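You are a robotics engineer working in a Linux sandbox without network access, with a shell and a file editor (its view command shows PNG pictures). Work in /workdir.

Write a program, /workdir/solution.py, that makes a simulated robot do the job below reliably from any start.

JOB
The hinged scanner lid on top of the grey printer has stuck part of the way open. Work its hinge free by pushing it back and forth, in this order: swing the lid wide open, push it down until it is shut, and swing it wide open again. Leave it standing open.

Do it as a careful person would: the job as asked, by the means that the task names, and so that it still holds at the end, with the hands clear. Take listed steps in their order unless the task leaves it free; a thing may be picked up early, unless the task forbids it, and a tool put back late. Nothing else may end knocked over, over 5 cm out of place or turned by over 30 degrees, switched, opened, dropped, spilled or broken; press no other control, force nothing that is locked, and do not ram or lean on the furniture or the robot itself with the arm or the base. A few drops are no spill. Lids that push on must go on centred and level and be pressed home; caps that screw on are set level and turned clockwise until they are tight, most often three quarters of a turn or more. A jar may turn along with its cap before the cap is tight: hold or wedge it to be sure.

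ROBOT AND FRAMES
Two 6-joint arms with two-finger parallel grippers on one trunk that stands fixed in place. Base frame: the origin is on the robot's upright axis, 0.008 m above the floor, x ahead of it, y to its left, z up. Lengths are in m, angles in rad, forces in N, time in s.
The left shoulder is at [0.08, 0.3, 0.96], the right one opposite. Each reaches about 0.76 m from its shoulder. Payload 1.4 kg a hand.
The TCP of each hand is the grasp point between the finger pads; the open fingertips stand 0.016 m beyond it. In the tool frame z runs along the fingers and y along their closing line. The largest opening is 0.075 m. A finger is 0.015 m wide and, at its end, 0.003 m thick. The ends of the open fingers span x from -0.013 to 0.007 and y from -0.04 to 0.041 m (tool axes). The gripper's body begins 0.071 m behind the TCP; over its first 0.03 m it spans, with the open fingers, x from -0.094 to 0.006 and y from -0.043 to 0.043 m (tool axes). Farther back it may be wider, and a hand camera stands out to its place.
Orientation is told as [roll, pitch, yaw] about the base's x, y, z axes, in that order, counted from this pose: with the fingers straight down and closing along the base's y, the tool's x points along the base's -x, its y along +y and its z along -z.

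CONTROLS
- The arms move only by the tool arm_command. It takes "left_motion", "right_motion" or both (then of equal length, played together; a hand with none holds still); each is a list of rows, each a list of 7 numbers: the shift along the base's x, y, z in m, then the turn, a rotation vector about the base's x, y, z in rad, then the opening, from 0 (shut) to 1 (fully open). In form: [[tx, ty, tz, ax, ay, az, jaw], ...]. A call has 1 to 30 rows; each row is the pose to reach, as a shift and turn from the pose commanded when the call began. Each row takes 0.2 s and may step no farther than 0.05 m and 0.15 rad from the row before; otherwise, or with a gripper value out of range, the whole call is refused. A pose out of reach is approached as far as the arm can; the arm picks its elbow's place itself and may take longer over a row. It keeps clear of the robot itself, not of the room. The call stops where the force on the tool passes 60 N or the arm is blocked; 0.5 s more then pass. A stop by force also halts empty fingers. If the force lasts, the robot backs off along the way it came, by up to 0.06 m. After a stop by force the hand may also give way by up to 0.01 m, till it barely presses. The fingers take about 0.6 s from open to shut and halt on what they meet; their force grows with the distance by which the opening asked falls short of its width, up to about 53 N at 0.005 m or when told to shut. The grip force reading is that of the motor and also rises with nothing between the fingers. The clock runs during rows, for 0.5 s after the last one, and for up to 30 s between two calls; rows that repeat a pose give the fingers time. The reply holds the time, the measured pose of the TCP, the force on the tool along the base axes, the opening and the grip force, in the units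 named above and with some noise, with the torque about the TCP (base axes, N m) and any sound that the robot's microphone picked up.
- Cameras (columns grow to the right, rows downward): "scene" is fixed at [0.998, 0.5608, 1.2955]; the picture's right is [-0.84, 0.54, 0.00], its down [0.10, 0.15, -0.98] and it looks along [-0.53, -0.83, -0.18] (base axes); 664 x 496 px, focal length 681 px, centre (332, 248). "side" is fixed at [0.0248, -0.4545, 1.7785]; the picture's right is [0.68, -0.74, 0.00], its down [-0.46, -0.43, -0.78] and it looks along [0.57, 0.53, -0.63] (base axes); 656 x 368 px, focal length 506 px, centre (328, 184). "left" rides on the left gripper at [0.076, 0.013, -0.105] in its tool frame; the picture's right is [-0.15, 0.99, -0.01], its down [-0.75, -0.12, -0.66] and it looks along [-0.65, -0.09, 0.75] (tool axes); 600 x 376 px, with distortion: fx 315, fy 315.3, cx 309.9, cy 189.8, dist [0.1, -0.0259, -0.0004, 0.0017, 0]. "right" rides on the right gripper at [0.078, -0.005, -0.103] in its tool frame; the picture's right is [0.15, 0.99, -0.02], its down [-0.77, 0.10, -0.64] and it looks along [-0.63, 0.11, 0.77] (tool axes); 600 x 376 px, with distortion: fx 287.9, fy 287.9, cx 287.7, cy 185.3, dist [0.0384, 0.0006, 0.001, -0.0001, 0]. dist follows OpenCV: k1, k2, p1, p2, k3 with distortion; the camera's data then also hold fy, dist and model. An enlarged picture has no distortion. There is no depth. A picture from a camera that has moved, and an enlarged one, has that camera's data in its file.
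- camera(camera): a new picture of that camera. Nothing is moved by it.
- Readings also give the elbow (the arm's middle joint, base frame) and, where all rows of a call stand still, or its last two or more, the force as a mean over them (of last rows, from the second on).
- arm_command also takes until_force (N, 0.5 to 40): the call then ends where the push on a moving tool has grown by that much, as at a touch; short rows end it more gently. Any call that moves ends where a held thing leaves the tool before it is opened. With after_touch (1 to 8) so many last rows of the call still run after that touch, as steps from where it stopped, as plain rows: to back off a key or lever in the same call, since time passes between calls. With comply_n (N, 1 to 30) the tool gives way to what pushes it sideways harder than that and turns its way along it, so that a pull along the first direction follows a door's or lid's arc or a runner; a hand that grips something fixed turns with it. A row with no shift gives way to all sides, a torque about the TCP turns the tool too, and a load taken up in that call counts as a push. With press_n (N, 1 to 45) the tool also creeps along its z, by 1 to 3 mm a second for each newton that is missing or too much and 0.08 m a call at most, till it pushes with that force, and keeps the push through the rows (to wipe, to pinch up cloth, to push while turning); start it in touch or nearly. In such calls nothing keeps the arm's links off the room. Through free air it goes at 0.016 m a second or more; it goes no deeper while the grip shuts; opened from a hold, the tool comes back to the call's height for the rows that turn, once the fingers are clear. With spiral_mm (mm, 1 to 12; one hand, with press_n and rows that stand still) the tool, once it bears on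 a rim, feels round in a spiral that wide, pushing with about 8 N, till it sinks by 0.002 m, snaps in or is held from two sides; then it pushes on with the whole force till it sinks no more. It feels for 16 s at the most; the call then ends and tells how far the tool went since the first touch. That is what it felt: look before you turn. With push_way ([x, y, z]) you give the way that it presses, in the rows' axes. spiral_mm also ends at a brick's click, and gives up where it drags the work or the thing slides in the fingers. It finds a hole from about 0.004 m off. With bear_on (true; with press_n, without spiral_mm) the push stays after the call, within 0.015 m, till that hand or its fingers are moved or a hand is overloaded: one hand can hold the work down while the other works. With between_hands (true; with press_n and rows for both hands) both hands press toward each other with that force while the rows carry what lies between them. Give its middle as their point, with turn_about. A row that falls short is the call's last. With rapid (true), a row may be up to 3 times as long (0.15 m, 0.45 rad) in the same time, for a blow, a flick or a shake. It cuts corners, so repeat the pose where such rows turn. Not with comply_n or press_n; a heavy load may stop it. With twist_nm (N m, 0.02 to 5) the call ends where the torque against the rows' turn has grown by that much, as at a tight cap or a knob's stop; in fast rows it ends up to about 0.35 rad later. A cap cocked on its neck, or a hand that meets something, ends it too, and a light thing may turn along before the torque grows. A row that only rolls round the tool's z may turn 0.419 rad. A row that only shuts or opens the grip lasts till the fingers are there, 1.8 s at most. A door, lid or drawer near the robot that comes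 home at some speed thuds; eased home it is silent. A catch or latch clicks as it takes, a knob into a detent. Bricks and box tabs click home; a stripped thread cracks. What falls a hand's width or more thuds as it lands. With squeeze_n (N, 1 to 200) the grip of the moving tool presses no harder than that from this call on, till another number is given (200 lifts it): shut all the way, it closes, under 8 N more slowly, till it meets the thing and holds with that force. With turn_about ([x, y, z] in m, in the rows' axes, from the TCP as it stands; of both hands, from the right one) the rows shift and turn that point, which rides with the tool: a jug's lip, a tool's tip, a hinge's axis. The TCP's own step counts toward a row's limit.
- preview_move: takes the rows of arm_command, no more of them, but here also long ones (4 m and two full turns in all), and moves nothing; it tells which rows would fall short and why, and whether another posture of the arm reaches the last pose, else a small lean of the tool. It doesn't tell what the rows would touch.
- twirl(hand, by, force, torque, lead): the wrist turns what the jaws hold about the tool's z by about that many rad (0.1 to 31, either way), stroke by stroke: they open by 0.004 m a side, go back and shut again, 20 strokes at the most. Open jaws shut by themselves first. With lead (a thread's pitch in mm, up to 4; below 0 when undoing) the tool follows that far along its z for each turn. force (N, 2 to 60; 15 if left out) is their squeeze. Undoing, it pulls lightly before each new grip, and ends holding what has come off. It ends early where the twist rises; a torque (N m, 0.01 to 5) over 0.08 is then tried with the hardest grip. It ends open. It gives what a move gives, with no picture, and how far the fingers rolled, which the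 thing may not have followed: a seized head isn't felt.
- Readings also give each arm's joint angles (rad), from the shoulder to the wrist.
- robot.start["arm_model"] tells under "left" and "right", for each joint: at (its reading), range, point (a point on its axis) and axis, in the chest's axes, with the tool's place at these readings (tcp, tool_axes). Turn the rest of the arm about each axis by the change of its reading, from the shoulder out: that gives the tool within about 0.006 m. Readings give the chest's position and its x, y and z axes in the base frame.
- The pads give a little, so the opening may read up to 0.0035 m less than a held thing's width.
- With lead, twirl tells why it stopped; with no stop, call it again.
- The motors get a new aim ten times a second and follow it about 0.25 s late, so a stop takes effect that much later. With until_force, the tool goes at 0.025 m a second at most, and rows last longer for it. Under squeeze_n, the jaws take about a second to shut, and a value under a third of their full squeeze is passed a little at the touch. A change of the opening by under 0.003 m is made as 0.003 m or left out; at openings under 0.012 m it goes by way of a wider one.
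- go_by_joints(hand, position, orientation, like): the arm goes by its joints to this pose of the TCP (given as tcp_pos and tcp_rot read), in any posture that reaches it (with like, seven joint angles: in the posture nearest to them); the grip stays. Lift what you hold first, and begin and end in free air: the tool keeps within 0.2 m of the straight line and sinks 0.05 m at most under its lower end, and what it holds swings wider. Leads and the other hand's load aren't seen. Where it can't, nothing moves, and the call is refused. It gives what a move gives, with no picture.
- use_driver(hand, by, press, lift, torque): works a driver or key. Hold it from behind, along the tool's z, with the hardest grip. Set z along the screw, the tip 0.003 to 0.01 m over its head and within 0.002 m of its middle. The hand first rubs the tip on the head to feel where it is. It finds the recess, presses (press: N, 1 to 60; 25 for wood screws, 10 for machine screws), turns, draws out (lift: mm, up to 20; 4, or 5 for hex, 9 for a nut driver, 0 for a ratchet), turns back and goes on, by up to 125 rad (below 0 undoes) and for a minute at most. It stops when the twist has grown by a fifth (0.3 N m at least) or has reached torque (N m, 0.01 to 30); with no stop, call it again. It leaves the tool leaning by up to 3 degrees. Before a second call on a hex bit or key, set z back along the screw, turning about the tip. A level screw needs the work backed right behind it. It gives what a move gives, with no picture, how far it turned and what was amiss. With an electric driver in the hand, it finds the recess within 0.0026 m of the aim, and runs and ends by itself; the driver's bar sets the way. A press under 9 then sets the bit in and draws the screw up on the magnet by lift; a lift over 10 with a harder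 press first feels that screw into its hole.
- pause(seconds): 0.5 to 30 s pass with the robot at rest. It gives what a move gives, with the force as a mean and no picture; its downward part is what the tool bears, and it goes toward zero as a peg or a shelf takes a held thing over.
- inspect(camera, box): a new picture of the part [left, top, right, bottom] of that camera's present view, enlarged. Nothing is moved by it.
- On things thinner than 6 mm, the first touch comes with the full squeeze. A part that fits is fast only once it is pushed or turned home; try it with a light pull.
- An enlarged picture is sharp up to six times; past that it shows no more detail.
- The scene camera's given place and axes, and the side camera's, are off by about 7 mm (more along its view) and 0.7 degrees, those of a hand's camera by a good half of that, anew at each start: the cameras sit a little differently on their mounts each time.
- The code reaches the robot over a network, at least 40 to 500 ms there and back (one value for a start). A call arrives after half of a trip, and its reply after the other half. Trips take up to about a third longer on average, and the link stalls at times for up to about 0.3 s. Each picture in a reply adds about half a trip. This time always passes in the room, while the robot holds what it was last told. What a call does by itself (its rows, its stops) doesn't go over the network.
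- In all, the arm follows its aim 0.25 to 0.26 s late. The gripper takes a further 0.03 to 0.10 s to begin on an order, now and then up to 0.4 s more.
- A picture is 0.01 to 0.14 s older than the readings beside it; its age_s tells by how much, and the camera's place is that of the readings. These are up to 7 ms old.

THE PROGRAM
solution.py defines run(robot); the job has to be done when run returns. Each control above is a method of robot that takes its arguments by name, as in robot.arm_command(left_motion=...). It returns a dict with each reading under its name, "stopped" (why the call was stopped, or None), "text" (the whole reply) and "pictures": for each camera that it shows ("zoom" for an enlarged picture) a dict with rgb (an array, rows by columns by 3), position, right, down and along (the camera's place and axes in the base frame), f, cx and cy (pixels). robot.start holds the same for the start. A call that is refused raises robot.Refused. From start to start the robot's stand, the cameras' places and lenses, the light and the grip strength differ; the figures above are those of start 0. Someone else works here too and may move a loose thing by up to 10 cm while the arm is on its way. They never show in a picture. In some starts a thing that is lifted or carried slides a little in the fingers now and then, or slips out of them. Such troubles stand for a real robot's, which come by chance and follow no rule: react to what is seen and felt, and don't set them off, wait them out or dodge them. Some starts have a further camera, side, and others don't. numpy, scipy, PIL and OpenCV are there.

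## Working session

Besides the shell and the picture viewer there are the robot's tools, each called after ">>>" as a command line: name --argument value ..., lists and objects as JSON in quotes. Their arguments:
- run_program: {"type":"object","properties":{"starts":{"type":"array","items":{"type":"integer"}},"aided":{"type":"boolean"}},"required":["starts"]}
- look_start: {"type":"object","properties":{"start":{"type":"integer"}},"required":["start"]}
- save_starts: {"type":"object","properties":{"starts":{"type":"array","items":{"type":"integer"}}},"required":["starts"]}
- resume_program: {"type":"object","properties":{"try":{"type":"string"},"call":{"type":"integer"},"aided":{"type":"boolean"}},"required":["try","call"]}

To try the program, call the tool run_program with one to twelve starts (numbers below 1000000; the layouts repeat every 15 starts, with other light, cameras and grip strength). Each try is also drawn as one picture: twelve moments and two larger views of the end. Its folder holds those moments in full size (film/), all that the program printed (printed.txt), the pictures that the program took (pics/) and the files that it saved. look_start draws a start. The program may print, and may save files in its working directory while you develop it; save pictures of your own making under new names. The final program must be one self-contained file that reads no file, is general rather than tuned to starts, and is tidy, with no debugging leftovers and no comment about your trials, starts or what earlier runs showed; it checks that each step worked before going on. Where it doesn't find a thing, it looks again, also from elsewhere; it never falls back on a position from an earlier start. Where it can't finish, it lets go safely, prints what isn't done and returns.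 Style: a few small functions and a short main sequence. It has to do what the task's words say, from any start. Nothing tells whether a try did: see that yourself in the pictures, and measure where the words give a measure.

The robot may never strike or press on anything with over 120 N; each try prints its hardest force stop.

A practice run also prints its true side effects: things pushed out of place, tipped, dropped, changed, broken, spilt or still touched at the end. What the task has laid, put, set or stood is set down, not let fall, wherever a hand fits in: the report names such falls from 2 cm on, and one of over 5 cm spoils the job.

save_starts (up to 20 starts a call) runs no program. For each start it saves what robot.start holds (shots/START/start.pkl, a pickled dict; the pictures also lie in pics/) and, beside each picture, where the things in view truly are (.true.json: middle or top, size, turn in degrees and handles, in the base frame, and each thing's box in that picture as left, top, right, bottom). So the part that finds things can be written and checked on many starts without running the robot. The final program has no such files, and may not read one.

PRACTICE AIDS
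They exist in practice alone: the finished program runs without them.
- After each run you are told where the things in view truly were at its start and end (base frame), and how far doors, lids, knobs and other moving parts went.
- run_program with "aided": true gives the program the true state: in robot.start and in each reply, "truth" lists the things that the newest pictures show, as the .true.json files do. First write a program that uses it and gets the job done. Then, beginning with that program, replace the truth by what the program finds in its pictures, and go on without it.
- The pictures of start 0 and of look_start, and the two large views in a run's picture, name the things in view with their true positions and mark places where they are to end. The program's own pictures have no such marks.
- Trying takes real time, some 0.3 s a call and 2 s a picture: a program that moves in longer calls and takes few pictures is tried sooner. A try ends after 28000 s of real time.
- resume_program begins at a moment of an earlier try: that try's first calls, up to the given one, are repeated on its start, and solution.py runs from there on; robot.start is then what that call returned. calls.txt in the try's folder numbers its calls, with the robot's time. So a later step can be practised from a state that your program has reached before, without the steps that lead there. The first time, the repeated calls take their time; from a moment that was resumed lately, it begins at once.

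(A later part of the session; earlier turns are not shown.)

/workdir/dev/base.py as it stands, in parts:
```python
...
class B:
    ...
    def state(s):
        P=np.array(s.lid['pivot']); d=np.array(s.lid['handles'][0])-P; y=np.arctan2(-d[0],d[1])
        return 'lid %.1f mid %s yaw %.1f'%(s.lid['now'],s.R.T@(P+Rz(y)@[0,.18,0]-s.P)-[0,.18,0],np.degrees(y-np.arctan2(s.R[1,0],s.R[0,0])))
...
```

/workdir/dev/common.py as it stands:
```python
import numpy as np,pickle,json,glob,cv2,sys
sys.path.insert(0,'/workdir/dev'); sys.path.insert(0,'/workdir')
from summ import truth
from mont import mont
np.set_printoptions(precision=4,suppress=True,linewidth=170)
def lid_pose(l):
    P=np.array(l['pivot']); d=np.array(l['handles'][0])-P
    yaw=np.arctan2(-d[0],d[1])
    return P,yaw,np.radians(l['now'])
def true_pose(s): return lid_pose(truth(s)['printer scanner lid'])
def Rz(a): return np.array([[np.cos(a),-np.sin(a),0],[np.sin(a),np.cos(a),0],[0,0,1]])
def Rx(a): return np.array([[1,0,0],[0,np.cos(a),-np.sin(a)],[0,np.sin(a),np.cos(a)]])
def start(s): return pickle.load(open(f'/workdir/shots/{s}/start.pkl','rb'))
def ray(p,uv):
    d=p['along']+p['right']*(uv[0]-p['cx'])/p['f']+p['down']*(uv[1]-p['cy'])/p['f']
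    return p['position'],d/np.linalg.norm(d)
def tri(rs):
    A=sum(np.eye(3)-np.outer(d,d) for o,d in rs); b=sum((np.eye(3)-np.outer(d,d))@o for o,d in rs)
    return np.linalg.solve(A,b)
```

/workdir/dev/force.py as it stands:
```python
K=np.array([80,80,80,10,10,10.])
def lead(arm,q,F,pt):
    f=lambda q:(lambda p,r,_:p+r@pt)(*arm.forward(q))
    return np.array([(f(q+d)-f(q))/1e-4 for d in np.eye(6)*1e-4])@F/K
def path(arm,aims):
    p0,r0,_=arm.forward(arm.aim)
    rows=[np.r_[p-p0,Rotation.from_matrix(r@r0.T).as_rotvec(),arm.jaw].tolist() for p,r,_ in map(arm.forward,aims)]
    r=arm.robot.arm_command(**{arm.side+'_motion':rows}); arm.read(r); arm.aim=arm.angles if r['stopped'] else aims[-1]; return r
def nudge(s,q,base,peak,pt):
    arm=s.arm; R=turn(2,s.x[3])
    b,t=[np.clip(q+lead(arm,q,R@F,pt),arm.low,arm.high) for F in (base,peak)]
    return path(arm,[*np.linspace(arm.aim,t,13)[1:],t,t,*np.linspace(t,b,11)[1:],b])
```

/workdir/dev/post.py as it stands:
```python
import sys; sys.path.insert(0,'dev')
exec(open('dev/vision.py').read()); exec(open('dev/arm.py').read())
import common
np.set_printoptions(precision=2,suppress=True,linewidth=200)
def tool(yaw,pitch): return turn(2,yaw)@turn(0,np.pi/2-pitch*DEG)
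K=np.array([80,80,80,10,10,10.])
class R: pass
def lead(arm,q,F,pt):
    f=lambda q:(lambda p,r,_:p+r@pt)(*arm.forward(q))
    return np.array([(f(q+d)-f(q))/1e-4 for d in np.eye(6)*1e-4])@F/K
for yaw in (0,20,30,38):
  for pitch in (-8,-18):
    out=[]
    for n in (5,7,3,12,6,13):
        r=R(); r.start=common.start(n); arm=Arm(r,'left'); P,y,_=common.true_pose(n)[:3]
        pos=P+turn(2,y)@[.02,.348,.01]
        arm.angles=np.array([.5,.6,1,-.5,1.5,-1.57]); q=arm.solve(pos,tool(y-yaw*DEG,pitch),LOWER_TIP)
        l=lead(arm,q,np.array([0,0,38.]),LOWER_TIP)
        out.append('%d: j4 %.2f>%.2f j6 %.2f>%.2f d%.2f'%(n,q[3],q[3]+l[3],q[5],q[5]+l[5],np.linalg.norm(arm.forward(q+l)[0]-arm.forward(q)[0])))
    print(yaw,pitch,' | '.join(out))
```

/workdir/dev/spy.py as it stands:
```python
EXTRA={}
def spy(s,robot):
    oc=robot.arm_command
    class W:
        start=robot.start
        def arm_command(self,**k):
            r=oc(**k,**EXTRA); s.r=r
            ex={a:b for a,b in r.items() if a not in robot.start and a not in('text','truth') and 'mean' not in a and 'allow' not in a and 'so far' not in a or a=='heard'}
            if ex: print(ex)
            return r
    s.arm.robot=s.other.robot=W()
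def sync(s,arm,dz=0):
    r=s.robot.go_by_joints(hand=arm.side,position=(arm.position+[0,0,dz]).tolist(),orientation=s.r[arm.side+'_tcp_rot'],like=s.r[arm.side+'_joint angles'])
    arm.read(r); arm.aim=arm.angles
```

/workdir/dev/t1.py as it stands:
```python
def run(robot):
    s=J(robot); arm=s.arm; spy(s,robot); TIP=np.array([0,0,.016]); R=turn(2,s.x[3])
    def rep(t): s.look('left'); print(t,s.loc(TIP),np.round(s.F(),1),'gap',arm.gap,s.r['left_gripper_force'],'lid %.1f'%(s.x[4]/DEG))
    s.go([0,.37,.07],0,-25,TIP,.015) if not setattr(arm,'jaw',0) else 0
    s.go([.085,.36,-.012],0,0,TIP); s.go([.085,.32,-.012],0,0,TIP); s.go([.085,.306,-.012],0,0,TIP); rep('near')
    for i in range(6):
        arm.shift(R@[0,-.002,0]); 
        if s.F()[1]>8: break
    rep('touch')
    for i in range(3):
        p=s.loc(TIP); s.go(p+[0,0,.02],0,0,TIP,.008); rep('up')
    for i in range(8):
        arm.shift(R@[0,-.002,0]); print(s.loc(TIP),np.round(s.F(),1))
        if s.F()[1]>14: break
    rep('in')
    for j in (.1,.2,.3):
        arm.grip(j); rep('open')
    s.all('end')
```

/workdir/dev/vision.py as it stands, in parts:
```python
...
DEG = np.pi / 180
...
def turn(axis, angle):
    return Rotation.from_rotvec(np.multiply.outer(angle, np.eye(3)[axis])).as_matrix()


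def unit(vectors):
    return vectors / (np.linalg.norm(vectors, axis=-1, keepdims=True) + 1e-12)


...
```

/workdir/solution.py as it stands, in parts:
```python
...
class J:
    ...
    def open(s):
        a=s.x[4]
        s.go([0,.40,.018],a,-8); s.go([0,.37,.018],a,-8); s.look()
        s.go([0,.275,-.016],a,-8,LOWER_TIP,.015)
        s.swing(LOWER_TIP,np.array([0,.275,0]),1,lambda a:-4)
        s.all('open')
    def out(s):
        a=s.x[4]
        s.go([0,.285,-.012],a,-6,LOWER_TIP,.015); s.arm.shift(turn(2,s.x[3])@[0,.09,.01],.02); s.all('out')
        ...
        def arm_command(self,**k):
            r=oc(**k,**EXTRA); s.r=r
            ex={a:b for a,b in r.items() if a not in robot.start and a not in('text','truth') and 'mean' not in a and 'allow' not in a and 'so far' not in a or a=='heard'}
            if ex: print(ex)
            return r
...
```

View /tmp/a.png

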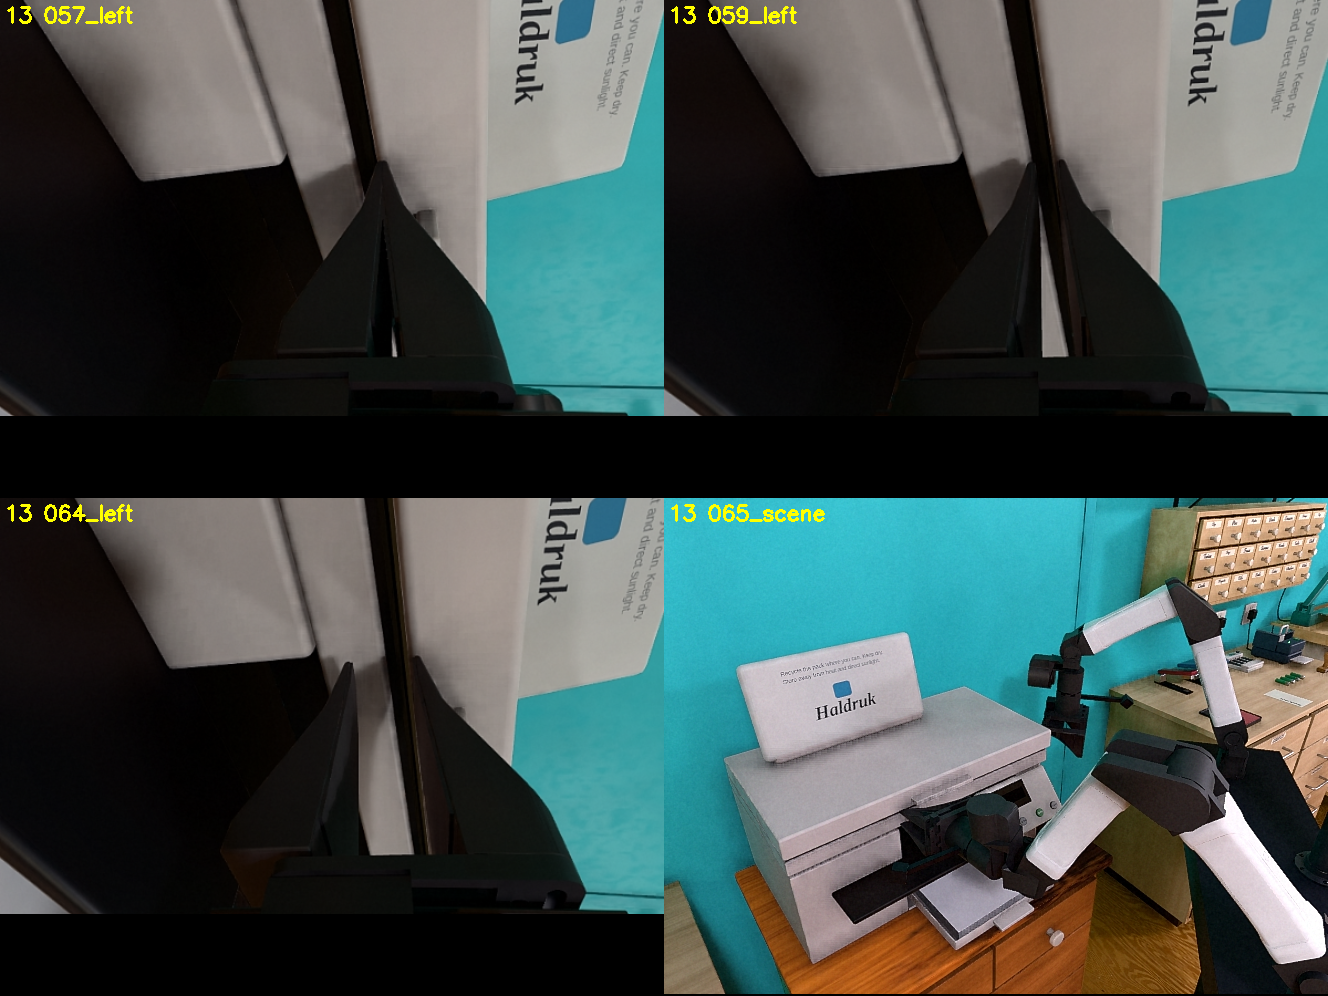

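```bash
cd /workdir && sed -i 's/,-.012\]/,-.019]/g' dev/t1.py && cat dev/vision.py dev/arm.py dev/jbase.py dev/spy.py dev/force.py dev/t1.py > solution.py
```

```text
(no output)
```

>>> resume_program --try "017_start13" --call 24 --aided true

```text
start 13: the program ran to its end; ended at 92 s after 32 calls; force stops 0; side effects: printer is still touched; printer lid is still touched; picture: runs/020_start13/film.png
truly, at the start (base frame, m): printer scanner lid middle [0.768, -0.027, 1.017], turned to 10.8 degrees (shut 0.0, open 36.0); printer power button middle [0.508, 0.028, 0.858], slid to -0.0 (shut 0.0, open 0.003); paper stack middle [0.601, 0.021, 0.739], turned -127.0 degrees; printer paper tray middle [0.609, 0.014, 0.727], slid to 0.0 (shut 0.0, open 0.17); dresser top right drawer middle [0.528, -0.065, 0.584], slid to 0.0 (shut 0.0, open 0.304); shredder mode dial middle [0.444, 0.396, 0.455], turned to 0.0 degrees (shut 0.0, open 120.0)
truly, at the end (base frame, m): printer scanner lid middle [0.763, -0.023, 1.001], turned to 3.9 degrees (shut 0.0, open 36.0); printer middle [0.717, -0.003, 0.831], turned -127.0 degrees; printer clean button middle [0.43, -0.076, 0.858], slid to -0.0 (shut 0.0, open 0.003); printer scan button middle [0.481, -0.008, 0.858], slid to -0.0 (shut 0.0, open 0.003); paper stack middle [0.601, 0.021, 0.739], turned -127.0 degrees; printer paper tray middle [0.61, 0.014, 0.727], slid to 0.0 (shut 0.0, open 0.17); printer copy button middle [0.454, -0.044, 0.858], slid to -0.0 (shut 0.0, open 0.003); dresser top left drawer middle [0.708, 0.172, 0.584], slid to 0.0 (shut 0.0, open 0.304); dresser top right drawer middle [0.528, -0.065, 0.584], slid to 0.0 (shut 0.0, open 0.304)
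truly, parts that move: printer scanner lid turns from 0 (shut) to 36 (open) degrees: 10.8 at the start, -0 to 10.8 on the way, 3.9 at the end; printer power button slides from 0 (shut) to 3 (open) mm: -0 at the start, -0 to -0 on the way, -0 at the end; printer paper tray slides from 0 (shut) to 170 (open) mm: 0 at the start, 0 to 0 on the way, 0 at the end; dresser top right drawer slides from 0 (shut) to 304 (open) mm: 0 at the start, 0 to 0 on the way, 0 at the end; shredder mode dial turns from 0 (shut) to 120 (open) degrees: 0 at the start, 0 to 0 on the way, 0 at the end; printer scan button slides from 0 (shut) to 3 (open) mm: -0 at the start, -0 to -0 on the way, -0 at the end; printer clean button slides from 0 (shut) to 3 (open) mm: -0 at the start, -0 to -0 on the way, -0 at the end; printer copy button slides from 0 (shut) to 3 (open) mm: -0 at the start, -0 to -0 on the way, -0 at the end
near [ 0.084  0.307 -0.021] [-0.6  3.5  3. ] gap 0.0 40.5 lid -0.0
touch [ 0.084  0.295 -0.019] [-2.7  8.9  2.4] gap 0.0 41.5 lid -0.0
up [ 0.084  0.295 -0.018] [-0.2  2.4 -4.1] gap 0.0 41.4 lid -0.0
up [ 0.084  0.296 -0.017] [ 0.1  1.9 -3.6] gap 0.0 41.5 lid -0.0
up [ 0.084  0.296 -0.014] [ 1.7 -1.2 -5.7] gap 0.0 41.0 lid 0.0
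[ 0.084  0.295 -0.014] [-1.2  3.4 -4.9]
[ 0.084  0.295 -0.015] [-2.3  7.8 -3.9]
[ 0.084  0.295 -0.015] [-3.8 10.8 -2.6]
[ 0.084  0.295 -0.015] [-6.3 16.5 -2.3]
in [ 0.084  0.295 -0.015] [-6.3 16.5 -2.3] gap 0.0 40.7 lid 0.0
open [ 0.084  0.295 -0.011] [-5.3 15.8 -1.8] gap 0.0081 1.7 lid 2.4
open [ 0.084  0.294 -0.009] [-4.4 16.6 -0.7] gap 0.0143 0.1 lid 2.7
open [ 0.084  0.294 -0.006] [-4.8 16.7 -2.2] gap 0.0208 0.0 lid 3.9
== end lid 3.9 mid [-0. -0.  0.] yaw 0.0
```

```bash
cd /workdir && cp dev/arm.py dev/arm_old.py && cat > dev/arm.py <<'E'


# ---------------------------------------------------------------- the arms

TCP, TIPS, LOWER_TIP = np.zeros(3), np.array([0, 0, .016]), np.array([0, -.0375, .016])
JOINTS = [0, 1, 3, 4, 5, 6]
JOINT_MARGIN = 0.12
JOINT_STIFFNESS = np.array([80, 80, 80, 10, 10, 10])  # N m / rad


class Failure(Exception):
    """A step of the job could not be done."""


class Arm:
    """One arm. Its joints are soft, so their commanded angles are kept apart from the read ones."""

    def __init__(self, robot, side):
        self.robot, self.side, self.jaw = robot, side, 1.0
        self.model = {k: np.array(v, float) for k, v in robot.start["arm_model"][side].items()}
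        self.low, self.high = (self.model["range"][JOINTS] + [JOINT_MARGIN, -JOINT_MARGIN]).T
        self.read(robot.start)
        self.aim = self.home = self.angles

    def read(self, reply):
        self.chest, self.chest_axes = np.array(reply["chest position"]), np.array(reply["chest axes"])
        self.angles = np.array(reply[self.side + "_joint angles"])[JOINTS]
        self.position, self.axes, self.joints = self.forward(self.angles)
        self.force = np.array(reply[self.side + "_force"])
        self.gap = reply[self.side + "_finger_gap"]
        self.heard = reply.get("heard", "")

    def forward(self, angles, point=TCP):
        """Place of a point of the tool, the tool's axes and the joints' places at these angles."""
        axes, shift, joints = self.chest_axes.T, self.chest, []
        for i, angle in zip(JOINTS, angles):
            joints.append(shift + axes @ self.model["point"][i])
            axes = axes @ cv2.Rodrigues(self.model["axis"][i] * (angle - self.model["at"][i]))[0]
            shift = joints[-1] - axes @ self.model["point"][i]
        tool = axes @ self.model["tool_axes"].T
        return shift + axes @ self.model["tcp"] + tool @ point, tool, joints

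    def place(self, point):
        return self.position + self.axes @ point

    def solve(self, position, axes, point=TCP, lead=0.0):
        """Joint angles that put a point of the tool there; the orientation gives way first."""
        def misfit(angles):
            place, tool, _ = self.forward(angles, point)
            return np.r_[40 * (place - position), (tool - axes).ravel()]

        low, high = self.low - np.minimum(lead, 0), self.high - np.maximum(lead, 0)
        result = least_squares(misfit, np.clip(self.angles, low, high), bounds=(low, high), xtol=1e-5)
        if np.linalg.norm(result.fun[:3]) / 40 > 0.01:
            raise Failure("the printer is out of reach")
        return result.x

    def drive(self, aim, step=0.03, hold=1):
        """Take the commanded joint angles straight to aim."""
        (p0, r0, _), (p1, _, _) = self.forward(self.aim), self.forward(aim)
        count = int(max(np.linalg.norm(p1 - p0) / step, np.abs(aim - self.aim).sum() / 0.14)) + 1
        if count + hold > 30:
            self.drive((self.aim + aim) / 2, step, 0)
            return self.drive(aim, step, hold)
        poses = [self.forward(angles) for angles in np.linspace(self.aim, aim, count + 1)[1:]]
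        rows = [np.r_[p - p0, Rotation.from_matrix(r @ r0.T).as_rotvec(), self.jaw].tolist() for p, r, _ in poses]
        reply = self.robot.arm_command(**{self.side + "_motion": rows + rows[-1:] * hold})
        self.read(reply)
        self.aim = self.angles if reply["stopped"] else aim
        if reply["stopped"]:
            raise Failure(reply["stopped"])

    def move(self, position, axes, point=TCP, step=0.03):
        """Move by what is missing to this pose, keeping the push that the joints now give."""
        lead = self.aim - self.angles
        self.drive(self.solve(position, axes, point, lead) + lead, step)

    def shift(self, offset, step=0.01):
        position, axes, _ = self.forward(self.aim)
        self.drive(self.solve(position + offset, axes), step)

    def push(self, position, axes, point, force):
        """Head for this pose, aiming so far beyond it that the joints give the force there."""
        angles = self.solve(position, axes, point)
        levers = [self.forward(angles + d, point)[0] - self.forward(angles - d, point)[0] for d in 0.001 * np.eye(6)]
        torques = np.array(levers) / 0.002 @ force
        self.drive(np.clip(angles + torques / JOINT_STIFFNESS, self.low, self.high), 0.01)

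    def relax(self):
        self.drive(np.clip(self.angles, self.low, self.high), 0.015)

    def grip(self, jaw):
        self.jaw = jaw
        self.drive(self.aim, hold=5)

    def hand_hulls(self):
        """Corner points of convex shapes around the gripper's body and fingers."""
        hulls = [list(product((-.095, .008), (-.05, .05), (-.1, -.068)))]
        for s in (-1, 1):
            pad = s * (self.gap / 2 - .004)
            hulls.append([*product((-.008, .006), (pad, pad + s * .012), [.019]),
                          *product((-.095, .008), (pad, pad + s * .032), [-.068])])
        return [np.array(hull) @ self.axes.T + self.position for hull in hulls]

    def hulls(self):
        joints = [*self.joints[1:], self.place([-.044, 0, -.1])]
        cube = np.array(list(product((-.033, .033), repeat=3)))
        return [np.vstack([a + cube, b + cube]) for a, b in zip(joints, joints[1:])] + self.hand_hulls()
E
cat > dev/steps.py <<'E'


# ---------------------------------------------------------------- the steps

def swing(arm, printer, point, axes, sense, most):
    """Push the lid up (sense 1) or down (-1) until it clicks or resists with the given force."""
    force = most / 8
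    for _ in range(120):
        before = arm.place(point)
        _, y, z = printer.local(before)
        way = printer.way([0, 0, sense], np.arctan2(z, y))
        arm.push(before + 0.005 * way, axes, point, force * unit(way + [0, 0, sense]))
        gone = (arm.place(point) - before) @ way
        log(arm, printer, point, 'swing %.1f gone %.1f' % (force, gone * 1000))
        if gone < 0.003:
            force += most / 16
        if force > most or "click" in arm.heard:
            break
    arm.relax()


def lift_lid(arm, printer):
    """Put the lower finger under the lid's edge and push the lid up as far as it goes."""
    axes = printer.tool(pitch=-6, yaw=-15)
    arm.move(printer.at([0, .38, -.019], printer.lid), axes, LOWER_TIP)
    printer.look(arm)
    for y in (.34, .275):
        arm.move(printer.at([0, y, -.019], printer.lid), axes, LOWER_TIP, 0.012)
    swing(arm, printer, LOWER_TIP, axes, 1, 15)
    arm.move(arm.place(LOWER_TIP) + printer.way([0, .01, -.012]), axes, LOWER_TIP)
    arm.shift(printer.way([0, .09, .012]), 0.015)


def draw_forward(arm, printer, distance):
    """Take the printer by its fixed output shelf and slide it away from the wall."""
    axes = printer.tool(pitch=-13)
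    arm.move(printer.at([.015, .45, -.085]), axes)
    printer.look(arm)
    for spot in ([.015, .425, -.09], [.015, .362, -.101]):
        arm.move(printer.at(spot), axes, TCP, 0.012)
    arm.grip(0.0)
    arm.relax()
    start = arm.position
    for _ in range(20):
        missing = distance - np.linalg.norm(arm.position - start)
        log(arm, printer, TCP, 'draw %.1f gap %.4f' % (missing * 1000, arm.gap))
        if missing < 0.001 or not 0.007 < arm.gap < 0.02 or np.linalg.norm(arm.force) > 50:
            break
        arm.shift(printer.way([0, min(missing, .005), 0]), 0.003)
    arm.relax()
    log(arm, printer, TCP, 'relaxed')
    arm.grip(1.0)
    arm.shift(printer.way([0, .08, .02]), 0.015)


def press_lid(arm, printer):
    """Set the shut fingers on the lid and push it down until its catch takes."""
    rest = arm.forward(arm.home)
    axes = printer.tool(pitch=-45, yaw=65) @ turn(2, -90 * DEG)
    arm.jaw = 0.0
    arm.move(rest[0] + [0, 0, .15], rest[1])
    arm.move(printer.at([-.36, .27, .10], printer.lid), axes, TIPS)
    for z in (.10, .06):
        arm.move(printer.at([-.21, .27, z], printer.lid), axes, TIPS, 0.02)
    swing(arm, printer, TIPS, axes, -1, 40)
    arm.shift([0, 0, .08], 0.02)
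    arm.move(rest[0] + [0, 0, .15], rest[1])
    arm.drive(arm.home)


def touch_front(arm, printer, reach):
    """Creep towards the printer until the fingertips meet it."""
    outward = printer.way([0, 1, 0])
    for _ in range(round(reach / 0.002)):
        before = arm.place(TIPS)
        arm.shift(-0.002 * outward)
        log(arm, printer, TIPS, 'touch')
        if arm.force @ outward > 10 and (before - arm.place(TIPS)) @ outward < 0.001:
            return


def release_catch(arm, printer):
    """Slide the shut fingertips into the groove under the lid's edge and spread them."""
    axes = printer.tool(pitch=0)
    arm.move(printer.at([.1, .37, -.018]), axes, TIPS)
    printer.look(arm)
    arm.grip(0.0)
    for y in (.335, .318):
        arm.move(printer.at([.1, y, -.018]), axes, TIPS, 0.01)
    touch_front(arm, printer, 0.04)
    for _ in range(3):
        arm.move(arm.place(TIPS) + [0, 0, .02], axes, TIPS, 0.008)
        log(arm, printer, TIPS, 'up')
    touch_front(arm, printer, 0.016)
    for jaw in (0.15, 0.3, 0.5, 0.7):
        arm.grip(jaw)
        log(arm, printer, TIPS, 'spread %.4f' % arm.gap)
    arm.relax()
    arm.grip(0.6)
    arm.shift(printer.way([0, .07, 0]))
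    arm.grip(1.0)


def watch(arm, printer):
    arm.move(printer.at([.2, .56, .08]), printer.tool(pitch=0, yaw=10))
    printer.look(arm)
E
cat > dev/aided2.py <<'E'

import pickle
np.set_printoptions(precision=3,suppress=True,linewidth=200)
LOG=[]
def log(arm,printer,point,tag):
    LOG.append(' '.join(map(str,[tag,printer.local(arm.place(point)),np.round(arm.force@turn(2,printer.state[3]),1),'lag %.3f'%np.linalg.norm(arm.forward(arm.aim)[0]-arm.position),arm.heard])))
class Printer:
    def __init__(s,robot,arms):
        s.robot,s.arms,s.data=robot,arms,[]; s.cams=[c for c in('scene','side') if c in robot.start['pictures']]
        for c in s.cams: s.shot(c,'start')
        s.x0=s.state.copy()
    lid=property(lambda s:s.state[4])
    def way(s,v,lid=0.): return turn(2,s.state[3])@turn(0,lid)@v
    def at(s,p,lid=0.): return s.state[:3]+s.way(p,lid)
    def local(s,p): return (p-s.state[:3])@turn(2,s.state[3])
    def tool(s,pitch,yaw=0): return turn(2,s.state[3]+yaw*DEG)@turn(0,(90-pitch)*DEG)
    def shot(s,c,tag=''):
        r=s.robot.camera(camera=c); l=[t for t in r['truth'] if t['name']=='printer scanner lid']; arm,other=s.arms
        if l:
            l=l[0]; P=np.array(l['pivot']); d=np.array(l['handles'][0])-P; s.state=np.r_[P,np.arctan2(-d[0],d[1]),l['now']*DEG,0,0,0]
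        s.data.append(dict(c=c,tag=tag,pic=r['pictures'][c],x=s.state,hidden=arm.hand_hulls() if c=='left' else arm.hulls(),other=other.hulls(),pivot=arm.position if c=='left' else None,axes=arm.axes))
    def look(s,arm): s.shot('left','near')
    def all(s,tag):
        s.data[-1]['tag']=tag
        for c in s.cams: s.shot(c,tag)
        LOG.append(' '.join(map(str,['==',tag,'lid %.1f'%(s.lid/DEG),'mid',turn(2,s.x0[3]).T@(s.at([0,.2,0])-s.x0[:3])-[0,.2,0],'yaw %.1f'%((s.state[3]-s.x0[3])/DEG)])))
def run(robot):
    left,right=Arm(robot,'left'),Arm(robot,'right'); p=Printer(robot,(left,right))
    try:
        left.shift([0,0,.07],.03); watch(left,p); p.all('view')
        for tag,f in (('open1',lambda:lift_lid(left,p)),('drawn',lambda:draw_forward(left,p,.046)),('open2',lambda:lift_lid(left,p)),('shut',lambda:press_lid(right,p)),('ajar',lambda:release_catch(left,p)),('open3',lambda:lift_lid(left,p))):
            if tag=='open3' and p.lid<6*DEG: break
            f(); watch(left,p); p.all(tag)
    finally: pickle.dump(p.data,open('data.pkl','wb')); open('log.txt','w').write('\n'.join(LOG)+'\n')
E
cat dev/vision.py dev/arm.py dev/steps.py dev/aided2.py > solution.py
cat > dev/post2.py <<'E'
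exec(open('dev/post.py').read().split('for yaw in')[0])
for n in range(15):
    r=R(); r.start=common.start(n); arm=Arm(r,'right'); P,y,_=common.true_pose(n)[:3]; L=Arm(r,'left')
    A=tool(y+65*DEG,-45)@turn(2,-np.pi/2); out=[str((arm.position-P)@turn(2,y)),str((L.position-P)@turn(2,y))]
    q=arm.solve(arm.position+[0,0,.15],arm.axes); out.append('up e%.0f'%(np.linalg.norm(Rotation.from_matrix(arm.forward(q)[1]@arm.axes.T).as_rotvec())/DEG))
    for p,lid in (([-.36,.27,.1],34),([-.21,.27,.1],34),([-.21,.27,.036],34),([-.21,.27,.036],2)):
        q=arm.solve(P+turn(2,y)@([0,.04,0]+turn(0,lid*DEG)@p),A,TIPS); arm.angles=q
        out.append('e%.0f j3 %.2f j4 %.2f'%(np.linalg.norm(Rotation.from_matrix(arm.forward(q)[1]@A.T).as_rotvec())/DEG,q[2],q[3]))
    l=lead(arm,q,np.array([0,0,-35]),TIPS)
    print(n,' | '.join(out),'> %.2f'%(q[3]+l[3]),'lag %.2f'%np.linalg.norm(arm.forward(q+l)[0]-arm.forward(q)[0]))
E
python3 dev/post2.py
```

```text
0 [-0.45  0.33 -0.07] | [ 0.01  0.71 -0.07] | up e8 | e0 j3 0.76 j4 1.42 | e9 j3 0.24 j4 1.32 | e0 j3 0.70 j4 1.19 | e0 j3 1.70 j4 0.50 > 1.03 lag 0.23
1 [-0.47  0.25 -0.07] | [-0.01  0.63 -0.07] | up e11 | e3 j3 0.52 j4 1.42 | e16 j3 0.24 j4 1.13 | e5 j3 0.24 j4 1.28 | e0 j3 1.43 j4 0.57 > 1.10 lag 0.24
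2 [-0.42  0.26 -0.08] | [ 0.04  0.65 -0.07] | up e10 | e4 j3 0.62 j4 1.42 | e14 j3 0.24 j4 1.23 | e1 j3 0.24 j4 1.39 | e0 j3 1.59 j4 0.56 > 1.08 lag 0.23
3 [-0.43  0.3  -0.09] | [ 0.04  0.67 -0.08] | up e10 | e8 j3 0.41 j4 1.42 | e19 j3 0.24 j4 1.11 | e7 j3 0.24 j4 1.28 | e0 j3 1.45 j4 0.61 > 1.13 lag 0.23
4 [-0.45  0.34 -0.07] | [ 0.03  0.71 -0.07] | up e7 | e2 j3 0.68 j4 1.42 | e11 j3 0.24 j4 1.28 | e0 j3 0.50 j4 1.28 | e0 j3 1.66 j4 0.52 > 1.04 lag 0.23
5 [-0.42  0.38 -0.08] | [ 0.06  0.75 -0.08] | up e7 | e6 j3 0.63 j4 1.42 | e13 j3 0.24 j4 1.28 | e0 j3 0.30 j4 1.42 | e0 j3 1.68 j4 0.55 > 1.07 lag 0.22
6 [-0.5   0.25 -0.07] | [-0.02  0.61 -0.07] | up e10 | e5 j3 0.38 j4 1.42 | e20 j3 0.24 j4 1.04 | e8 j3 0.24 j4 1.19 | e0 j3 1.31 j4 0.61 > 1.14 lag 0.24
7 [-0.41  0.36 -0.08] | [ 0.07  0.72 -0.08] | up e7 | e5 j3 0.70 j4 1.42 | e11 j3 0.24 j4 1.33 | e0 j3 0.56 j4 1.31 | e0 j3 1.72 j4 0.56 > 1.08 lag 0.22
8 [-0.45  0.35 -0.08] | [ 0.07  0.68 -0.08] | up e7 | e6 j3 0.64 j4 1.42 | e13 j3 0.24 j4 1.28 | e1 j3 0.29 j4 1.42 | e0 j3 1.65 j4 0.57 > 1.09 lag 0.22
9 [-0.44  0.27 -0.07] | [ 0.04  0.63 -0.07] | up e10 | e4 j3 0.54 j4 1.42 | e14 j3 0.24 j4 1.18 | e2 j3 0.24 j4 1.34 | e0 j3 1.56 j4 0.53 > 1.06 lag 0.23
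10 [-0.44  0.28 -0.08] | [ 0.03  0.65 -0.08] | up e10 | e7 j3 0.44 j4 1.42 | e18 j3 0.24 j4 1.12 | e6 j3 0.24 j4 1.29 | e0 j3 1.46 j4 0.60 > 1.13 lag 0.23
11 [-0.42  0.36 -0.07] | [ 0.07  0.71 -0.07] | up e7 | e3 j3 0.73 j4 1.42 | e9 j3 0.24 j4 1.34 | e0 j3 0.75 j4 1.18 | e0 j3 1.76 j4 0.50 > 1.02 lag 0.22
12 [-0.46  0.33 -0.08] | [ 0.05  0.67 -0.07] | up e7 | e3 j3 0.69 j4 1.42 | e11 j3 0.24 j4 1.29 | e0 j3 0.50 j4 1.31 | e0 j3 1.67 j4 0.54 > 1.06 lag 0.22
13 [-0.43  0.26 -0.07] | [ 0.05  0.62 -0.07] | up e10 | e3 j3 0.62 j4 1.42 | e12 j3 0.24 j4 1.24 | e0 j3 0.24 j4 1.40 | e0 j3 1.63 j4 0.52 > 1.05 lag 0.23
14 [-0.45  0.27 -0.07] | [ 0.02  0.63 -0.07] | up e10 | e4 j3 0.50 j4 1.42 | e16 j3 0.24 j4 1.15 | e4 j3 0.24 j4 1.30 | e0 j3 1.49 j4 0.55 > 1.08 lag 0.23
```

```bash
cd /workdir && cat > dev/post2.py <<'E'
exec(open('dev/post.py').read().split('for yaw in')[0])
for n in (0,3,5,6,11):
    r=R(); r.start=common.start(n); arm=Arm(r,'right'); P,y,_=common.true_pose(n)[:3]; out=[]
    q=arm.solve(arm.position+[-.05,0,.15],arm.axes); arm.angles=q; out.append('j6 %.2f'%q[5])
    for p,lid in (([-.36,.275,.07],34),([-.235,.275,.075],34),([-.235,.275,.036],34),([-.235,.275,.036],17),([-.235,.275,.036],2)):
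        A=tool(y+75*DEG,-62+lid*.85)
        q=arm.solve(P+turn(2,y)@([0,.04,0]+turn(0,lid*DEG)@p),A,TIPS); arm.angles=q
        out.append('e%.0f j3 %.2f j4 %.2f j6 %.2f'%(np.linalg.norm(Rotation.from_matrix(arm.forward(q)[1]@A.T).as_rotvec())/DEG,q[2],q[3],q[5]))
    l=lead(arm,q,np.array([0,0,-35]),TIPS)
    print(n,' | '.join(out),'>',(q+l)[[3,5]],'lag %.2f'%np.linalg.norm(arm.forward(q+l)[0]-arm.forward(q)[0]))
E
python3 dev/post2.py
```

```text
0 j6 -0.00 | e0 j3 1.50 j4 0.94 j6 0.98 | e0 j3 1.26 j4 0.80 j6 1.24 | e0 j3 1.51 j4 0.63 j6 1.26 | e0 j3 1.58 j4 0.77 j6 1.28 | e0 j3 1.60 j4 0.84 j6 1.30 > [1.22 1.23] lag 0.19
3 j6 -0.00 | e0 j3 1.04 j4 1.11 j6 0.90 | e0 j3 0.63 j4 1.09 j6 1.15 | e0 j3 1.09 j4 0.82 j6 1.18 | e0 j3 1.22 j4 0.93 j6 1.16 | e0 j3 1.26 j4 1.00 j6 1.16 > [1.34 1.09] lag 0.18
5 j6 -0.01 | e0 j3 1.14 j4 1.19 j6 0.77 | e0 j3 0.96 j4 1.00 j6 1.09 | e0 j3 1.30 j4 0.79 j6 1.11 | e0 j3 1.43 j4 0.90 j6 1.09 | e0 j3 1.50 j4 0.94 j6 1.11 > [1.26 1.03] lag 0.17
6 j6 -0.00 | e0 j3 1.26 j4 0.90 j6 1.09 | e0 j3 0.75 j4 0.94 j6 1.27 | e0 j3 1.14 j4 0.71 j6 1.30 | e0 j3 1.20 j4 0.86 j6 1.30 | e0 j3 1.18 j4 0.97 j6 1.31 > [1.35 1.24] lag 0.20
11 j6 -0.00 | e0 j3 1.32 j4 1.10 j6 0.79 | e0 j3 1.16 j4 0.89 j6 1.11 | e0 j3 1.44 j4 0.71 j6 1.14 | e0 j3 1.56 j4 0.82 j6 1.13 | e0 j3 1.61 j4 0.87 j6 1.15 > [1.2  1.07] lag 0.17
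```

```bash
cd /workdir && python3 - <<'E'
p='dev/steps.py'; s=open(p).read()
s=s.replace("def swing(arm, printer, point, axes, sense, most):","def swing(arm, printer, point, axes_at, sense, most):")
s=s.replace("""        way = printer.way([0, 0, sense], np.arctan2(z, y))
        arm.push(before + 0.005 * way, axes, point,""","""        angle = np.arctan2(z, y)
        way = printer.way([0, 0, sense], angle)
        arm.push(before + 0.005 * way, axes_at(angle), point,""")
s=s.replace("swing(arm, printer, LOWER_TIP, axes, 1, 15)","swing(arm, printer, LOWER_TIP, lambda angle: axes, 1, 15)")
a=s.index("    rest = arm.forward(arm.home)"); b=s.index("def touch_front")
s=s[:a]+'''    def axes_at(angle):
        return printer.tool(pitch=-68 + 0.85 * angle / DEG, yaw=75)

    arm.jaw = 0.0
    arm.shift([-.05, 0, .15], 0.03)
    raised = arm.aim
    for spot in ([-.36, .275, .07], [-.235, .275, .075], [-.235, .275, .055]):
        arm.move(printer.at(spot, printer.lid), axes_at(printer.lid + 8 * DEG), TIPS, 0.02)
    swing(arm, printer, TIPS, axes_at, -1, 38)
    arm.shift(printer.way([-.06, 0, .06]), 0.02)
    arm.jaw = 1.0
    arm.drive(raised)
    arm.drive(arm.home)


'''+s[b:]
open(p,'w').write(s)
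E
cat dev/vision.py dev/arm.py dev/steps.py dev/aided2.py > solution.py
```

```text
(no output)
```

>>> run_program --starts '[1]' --aided true

```text
start 1: the program crashed; ended at 175 s after 131 calls; force stops 0; side effects: printer lid is still touched; picture: runs/021_start1/film.png
truly, at the start (base frame, m): printer scanner lid middle [0.796, -0.01, 1.023], turned to 12.0 degrees (shut 0.0, open 36.0); printer clean button middle [0.454, -0.037, 0.861], slid to -0.0 (shut 0.0, open 0.003); printer power button middle [0.539, 0.062, 0.861], slid to -0.0 (shut 0.0, open 0.003); printer copy button middle [0.48, -0.007, 0.861], slid to -0.0 (shut 0.0, open 0.003); paper stack middle [0.63, 0.049, 0.742], turned -130.0 degrees; printer paper tray middle [0.639, 0.042, 0.731], slid to 0.0 (shut 0.0, open 0.17); dresser top right drawer middle [0.552, -0.032, 0.587], slid to 0.0 (shut 0.0, open 0.304)
truly, at the end (base frame, m): printer scanner lid middle [0.753, 0.017, 1.0], turned to 2.4 degrees (shut 0.0, open 36.0); printer clean button middle [0.418, -0.019, 0.861], slid to -0.0 (shut 0.0, open 0.003); printer copy button middle [0.444, 0.012, 0.861], slid to -0.0 (shut 0.0, open 0.003); printer scan button middle [0.473, 0.046, 0.861], slid to -0.0 (shut 0.0, open 0.003); printer power button middle [0.502, 0.081, 0.861], slid to -0.0 (shut 0.0, open 0.003); paper stack middle [0.594, 0.069, 0.742], turned -130.0 degrees; printer middle [0.708, 0.038, 0.834], turned -130.0 degrees; printer paper tray middle [0.602, 0.062, 0.731], slid to 0.0 (shut 0.0, open 0.17); dresser top right drawer middle [0.552, -0.032, 0.587], slid to 0.0 (shut 0.0, open 0.304)
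truly, parts that move: printer scanner lid turns from 0 (shut) to 36 (open) degrees: 12 at the start, 1.8 to 33.4 on the way, 2.4 at the end; printer clean button slides from 0 (shut) to 3 (open) mm: -0 at the start, -0 to -0 on the way, -0 at the end; printer power button slides from 0 (shut) to 3 (open) mm: -0 at the start, -0 to -0 on the way, -0 at the end; printer copy button slides from 0 (shut) to 3 (open) mm: -0 at the start, -0 to -0 on the way, -0 at the end; printer paper tray slides from 0 (shut) to 170 (open) mm: 0 at the start, 0 to 0 on the way, 0 at the end; dresser top right drawer slides from 0 (shut) to 304 (open) mm: 0 at the start, 0 to 0 on the way, 0 at the end; dresser top left drawer slides from 0 (shut) to 304 (open) mm: 0 at the start, 0 to 0 on the way, 0 at the end; printer scan button slides from 0 (shut) to 3 (open) mm: -0 at the start, -0 to -0 on the way, -0 at the end
Traceback (most recent call last):
  File "solution.py", line 452, in run
    f(); watch(left,p); p.all(tag)
    ~^^
  File "solution.py", line 450, in <lambda>
    for tag,f in (('open1',lambda:lift_lid(left,p)),('drawn',lambda:draw_forward(left,p,.046)),('open2',lambda:lift_lid(left,p)),('shut',lambda:press_lid(right,p)),('ajar',lambda:release_catch(left,p)),('open3',lambda:lift_lid(left,p))):
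                                                                                                                                                ~~~~~~~~~^^^^^^^^^
  File "solution.py", line 377, in press_lid
    swing(arm, printer, TIPS, axes_at, -1, 38)
    ~~~~~^^^^^^^^^^^^^^^^^^^^^^^^^^^^^^^^^^^^^
  File "solution.py", line 323, in swing
    arm.push(before + 0.005 * way, axes_at(angle), point, force * unit(way + [0, 0, sense]))
    ~~~~~~~~^^^^^^^^^^^^^^^^^^^^^^^^^^^^^^^^^^^^^^^^^^^^^^^^^^^^^^^^^^^^^^^^^^^^^^^^^^^^^^^^
  File "solution.py", line 289, in push
    self.drive(np.clip(angles + torques / JOINT_STIFFNESS, self.low, self.high), 0.01)
    ~~~~~~~~~~^^^^^^^^^^^^^^^^^^^^^^^^^^^^^^^^^^^^^^^^^^^^^^^^^^^^^^^^^^^^^^^^^^^^^^^^
  File "solution.py", line 273, in drive
    raise Failure(reply["stopped"])
<run_path>.Failure: stopped in row 3 (right hand): the arm was blocked (hand on something outside); the commanded pose is now the measured one
```

```bash
cd /workdir && d=$(ls -d runs/*/ | tail -1); sed 's/  */ /g; s/0\.\([0-9][0-9][0-9]\)/.\1/g; s/[][]//g; s/swing/s/; s/gone /g/; s/lag /L/' $d/log.txt | awk '/^s /{n++; if(n%2)next} {print}'
```

```text
== view lid 12.0 mid 0. 0. 0. yaw 0.0
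s 1.9 g0.8 .002 0.27 .051  1.4 -2.6 -4.9 L.029 
s 3.8 g-0.4 .002 0.27 .051 -1.5 3.7 -5.1 L.055 
s 5.6 g0.1 .002 .269 .052 -2.1 3.9 -7.4 L.080 
s 7.5 g0.6 .002 .269 .054 -1.8 4.5 -7.6 L.104 
s 9.4 g0.4 .002 .269 .055  0.1 3.9 -9.5 L.129 
s 11.2 g1.3 .002 .269 .056  -0.8 3.7 -12.2 L.153 
s 13.1 g5.2 .002 .267 .062  -0.6 3. -13.7 L.175 
s 13.1 g12.2 .003 0.26 .088  0.1 0.9 -13.9 L.171 
s 13.1 g2.5 .001 .256 .101  -1.8 5.5 -15.  L.181 
s 15.0 g-0.0 .002 .256 .101  -3. 8.3 -17.3 L.209 
== open1 lid 21.4 mid  0. -0. 0. yaw -0.0
draw 46.0 gap .0128  .014 .364 -.109 -0.1 0.2 0.1 L.001 
draw 44.0 gap .0128  .016 .365 -.108  4.3 -8.9 -0.4 L.004 
draw 43.4 gap .0126  .016 .366 -.109  7.4 -14.7 -2.1 L.008 
draw 40.8 gap .0124  .015 .369 -.108  6.2 -16. -3.7 L.009 
draw 37.4 gap .0120  .013 .372 -.108  4.5 -16.5 -5.6 L.011 
draw 34.1 gap .0120  .013 .376 -.108  5.1 -18. -5.9 L.013 
draw 30.2 gap .0120  .012 0.38 -.107  5.5 -21. -6.6 L.014 
draw 23.3 gap .0120  0.01 .386 -.108  2.6 -15.7 -5.4 L.013 
draw 21.7 gap .0120  0.01 .388 -.107  2.9 -19.7 -7.1 L.016 
draw 15.2 gap .0120  .009 .394 -.108  3.6 -17.4 -7.1 L.015 
draw 10.9 gap .0120  .009 .399 -.108  2.2 -19.5 -7.4 L.015 
draw 5.6 gap .0120  .009 .404 -.108  2.7 -16.2 -6.5 L.015 
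draw 2.3 gap .0120  .009 .407 -.108  2.2 -18.2 -6.7 L.017 
draw 1.2 gap .0120  .008 .408 -.109  2.5 -22.5 -8.2 L.018 
draw 0.8 gap .0120  .009 .409 -.109  2.4 -21.2 -8.6 L.019 
relaxed  .007 .407 -.109  1.5 -3. -0.9 L.003 
== drawn lid 21.1 mid -.008 .042 0.  yaw 0.4
s 1.9 g-0.0 .002 0.26 .093 -2.2 4.3 -2.6 L.029 
s 3.8 g1.6 .002 0.26 .095 -2.3 4.7 -4.4 L.051 
s 5.6 g-0.4 .002 0.26 .095 -0.2 4.5 -6.6 L.077 
s 7.5 g0.1 .002 .259 .096 -1.4 4.7 -8.2 L.101 
s 9.4 g1.0 .002 .259 .097  -0.9 5. -11.3 L.124 
s 11.2 g2.7 .002 .259 .101  -1.3 4.9 -12.  L.146 
s 13.1 g9.1 .002 .254 .111  -3.3 6. -13.4 L.165 
s 13.1 g16.6 .002 .247 .144  -2.4 5.5 -14.  L.158 
s 13.1 g-0.1 .001 .244 0.16   -4.1 11.1 -17.1 L.173 
s 15.0 g0.7 0. .244 .162  -5. 11.6 -18.  L.196 
== open2 lid 33.4 mid -.008 .042 0.  yaw 0.4
s 4.8 g9.8 -.233 .204 .165 -2.3 -0.4 1.5 L.034 
s 4.8 g10.2 -.233 .218 .149  0.1 -0.8 4.3 L.034 
s 4.8 g8.5 -.234 .227 .133  0. -1.3 3.4 L.035 
s 4.8 g9.8 -.236 .237 .115 -0.3 0. 2.2 L.032 
s 4.8 g12.4 -.243 .246 .094 -0.6 -0.8 3.6 L.028 
s 4.8 g9.5 -.248 .253 .073  2.6 -2. 5.5 L.029 
s 4.8 g11.4 -.249 .258 .053  2.9 -1.9 3.8 L.026 
s 4.8 g3.1 -.249 0.26 .042 -1.9 0.5 2.7 L.031 
s 7.1 g0.7 -.249 0.26 .042 -0.3 -2.2 8.9 L.048 
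s 11.9 g1.7 -.251 .261 0.04   0.2 -0.9 12.9 L.075 
s 16.6 g1.2 -.252 .262 .038 -0.3 -1.8 18.1 L.101 
s 21.4 g4.5 -.253 .262 .031  0.5 -2. 20.3 L.124 
s 23.8 g0.9 -.254 .262 0.03  -1. -1.3 23.7 L.137 
s 28.5 g0.1 -.255 .262 .028 -1.7 -1.2 28.3 L.159 
```

```bash
cd /workdir && sed -n '1,/^def run/p' dev/aided2.py | head -n -1 | sed "s/if c in robot.start\['pictures'\]\]/if c in (robot.start.get('pictures') or ['scene'])]/" > dev/pbase.py && cat > dev/t1.py <<'E'
def run(robot):
    left,arm=Arm(robot,'left'),Arm(robot,'right'); p=Printer(robot,(left,arm))
    for n in (30,34,38,42,45):
        r=robot.arm_command(right_motion=[[0,0,0,0,0,0,0]]*10,press_n=n,push_way=[0,0,-1]); arm.read(r); p.shot('scene')
        log(arm,p,TIPS,str(n)); print(LOG[-1],'lid %.1f'%(p.lid/DEG),'pitch %.0f'%(np.arcsin(arm.axes[2,2])/DEG),r['stopped'])
        if r['stopped'] or arm.heard: break
E
cat dev/vision.py dev/arm.py dev/steps.py dev/pbase.py dev/t1.py > solution.py
```

```text
(no output)
```

>>> resume_program --try "021_start1" --call 129 --aided true

```text
start 1: the program ran to its end; ended at 181 s after 7 calls; force stops 0; side effects: printer lid is still touched; picture: runs/022_start1/film.png
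truly, at the start (base frame, m): printer scanner lid middle [0.796, -0.01, 1.023], turned to 12.0 degrees (shut 0.0, open 36.0); printer clean button middle [0.454, -0.037, 0.861], slid to -0.0 (shut 0.0, open 0.003); printer power button middle [0.539, 0.062, 0.861], slid to -0.0 (shut 0.0, open 0.003); printer copy button middle [0.48, -0.007, 0.861], slid to -0.0 (shut 0.0, open 0.003); paper stack middle [0.63, 0.049, 0.742], turned -130.0 degrees; printer paper tray middle [0.639, 0.042, 0.731], slid to 0.0 (shut 0.0, open 0.17); dresser top right drawer middle [0.552, -0.032, 0.587], slid to 0.0 (shut 0.0, open 0.304)
truly, at the end (base frame, m): printer scanner lid middle [0.751, 0.018, 0.995], turned to -0.0 degrees (shut 0.0, open 36.0); printer clean button middle [0.418, -0.019, 0.861], slid to -0.0 (shut 0.0, open 0.003); printer copy button middle [0.444, 0.012, 0.861], slid to -0.0 (shut 0.0, open 0.003); printer power button middle [0.502, 0.081, 0.861], slid to -0.0 (shut 0.0, open 0.003); paper stack middle [0.594, 0.069, 0.742], turned -130.0 degrees; printer middle [0.708, 0.038, 0.834], turned -130.0 degrees; printer paper tray middle [0.602, 0.062, 0.731], slid to 0.0 (shut 0.0, open 0.17); dresser top right drawer middle [0.552, -0.032, 0.587], slid to 0.0 (shut 0.0, open 0.304)
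truly, parts that move: printer scanner lid turns from 0 (shut) to 36 (open) degrees: 12 at the start, -0 to 33.4 on the way, -0 at the end; printer clean button slides from 0 (shut) to 3 (open) mm: -0 at the start, -0 to -0 on the way, -0 at the end; printer power button slides from 0 (shut) to 3 (open) mm: -0 at the start, -0 to -0 on the way, -0 at the end; printer copy button slides from 0 (shut) to 3 (open) mm: -0 at the start, -0 to -0 on the way, -0 at the end; printer paper tray slides from 0 (shut) to 170 (open) mm: 0 at the start, 0 to 0 on the way, 0 at the end; dresser top right drawer slides from 0 (shut) to 304 (open) mm: 0 at the start, 0 to 0 on the way, 0 at the end; dresser top left drawer slides from 0 (shut) to 304 (open) mm: 0 at the start, 0 to 0 on the way, 0 at the end; dresser middle drawer slides from 0 (shut) to 304 (open) mm: 0 at the start, 0 to 0 on the way, 0 at the end
30 [-0.256  0.261  0.027] [-1.4 -1.8 32.1] lag 0.001  lid 1.7 pitch -62 None
34 [-0.255  0.263  0.024] [-2.  -1.3 33.3] lag 0.004  lid 1.1 pitch -62 None
38 [-0.247  0.259  0.031] [-2.3 -0.4  2. ] lag 0.008 click lid -0.0 pitch -58 stopped in row 10 (right hand): the arm was blocked (hand on something outside); the commanded pose is now the measured one
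```

```bash
cd /workdir && cat > dev/t1.py <<'E'
def run(robot):
    left,arm=Arm(robot,'left'),Arm(robot,'right'); p=Printer(robot,(left,arm)); s=robot.start
    arm.read(robot.go_by_joints(hand='right',position=(arm.position+[0,0,.01]).tolist(),orientation=s['right_tcp_rot'],like=s['right_joint angles'])); arm.aim=arm.angles
    q=arm.angles
    for F in (30,33,36,39,42,46,50):
        b,t=[np.clip(q+lead(arm,q,np.array([0,0,-f]),TIPS),arm.low,arm.high) for f in (10,F)]
        r=path(arm,[*np.linspace(arm.aim,t,11)[1:],t,t,*np.linspace(t,b,9)[1:],b]); p.shot('scene')
        log(arm,p,TIPS,str(F)); print(LOG[-1],'lid %.1f'%(p.lid/DEG),'peak lag %.3f'%np.linalg.norm(arm.forward(t)[0]-arm.position),r['stopped'])
        if r['stopped']: break
E
cat dev/vision.py dev/arm.py dev/steps.py dev/pbase.py dev/force.py dev/t1.py > solution.py
```

```text
(no output)
```

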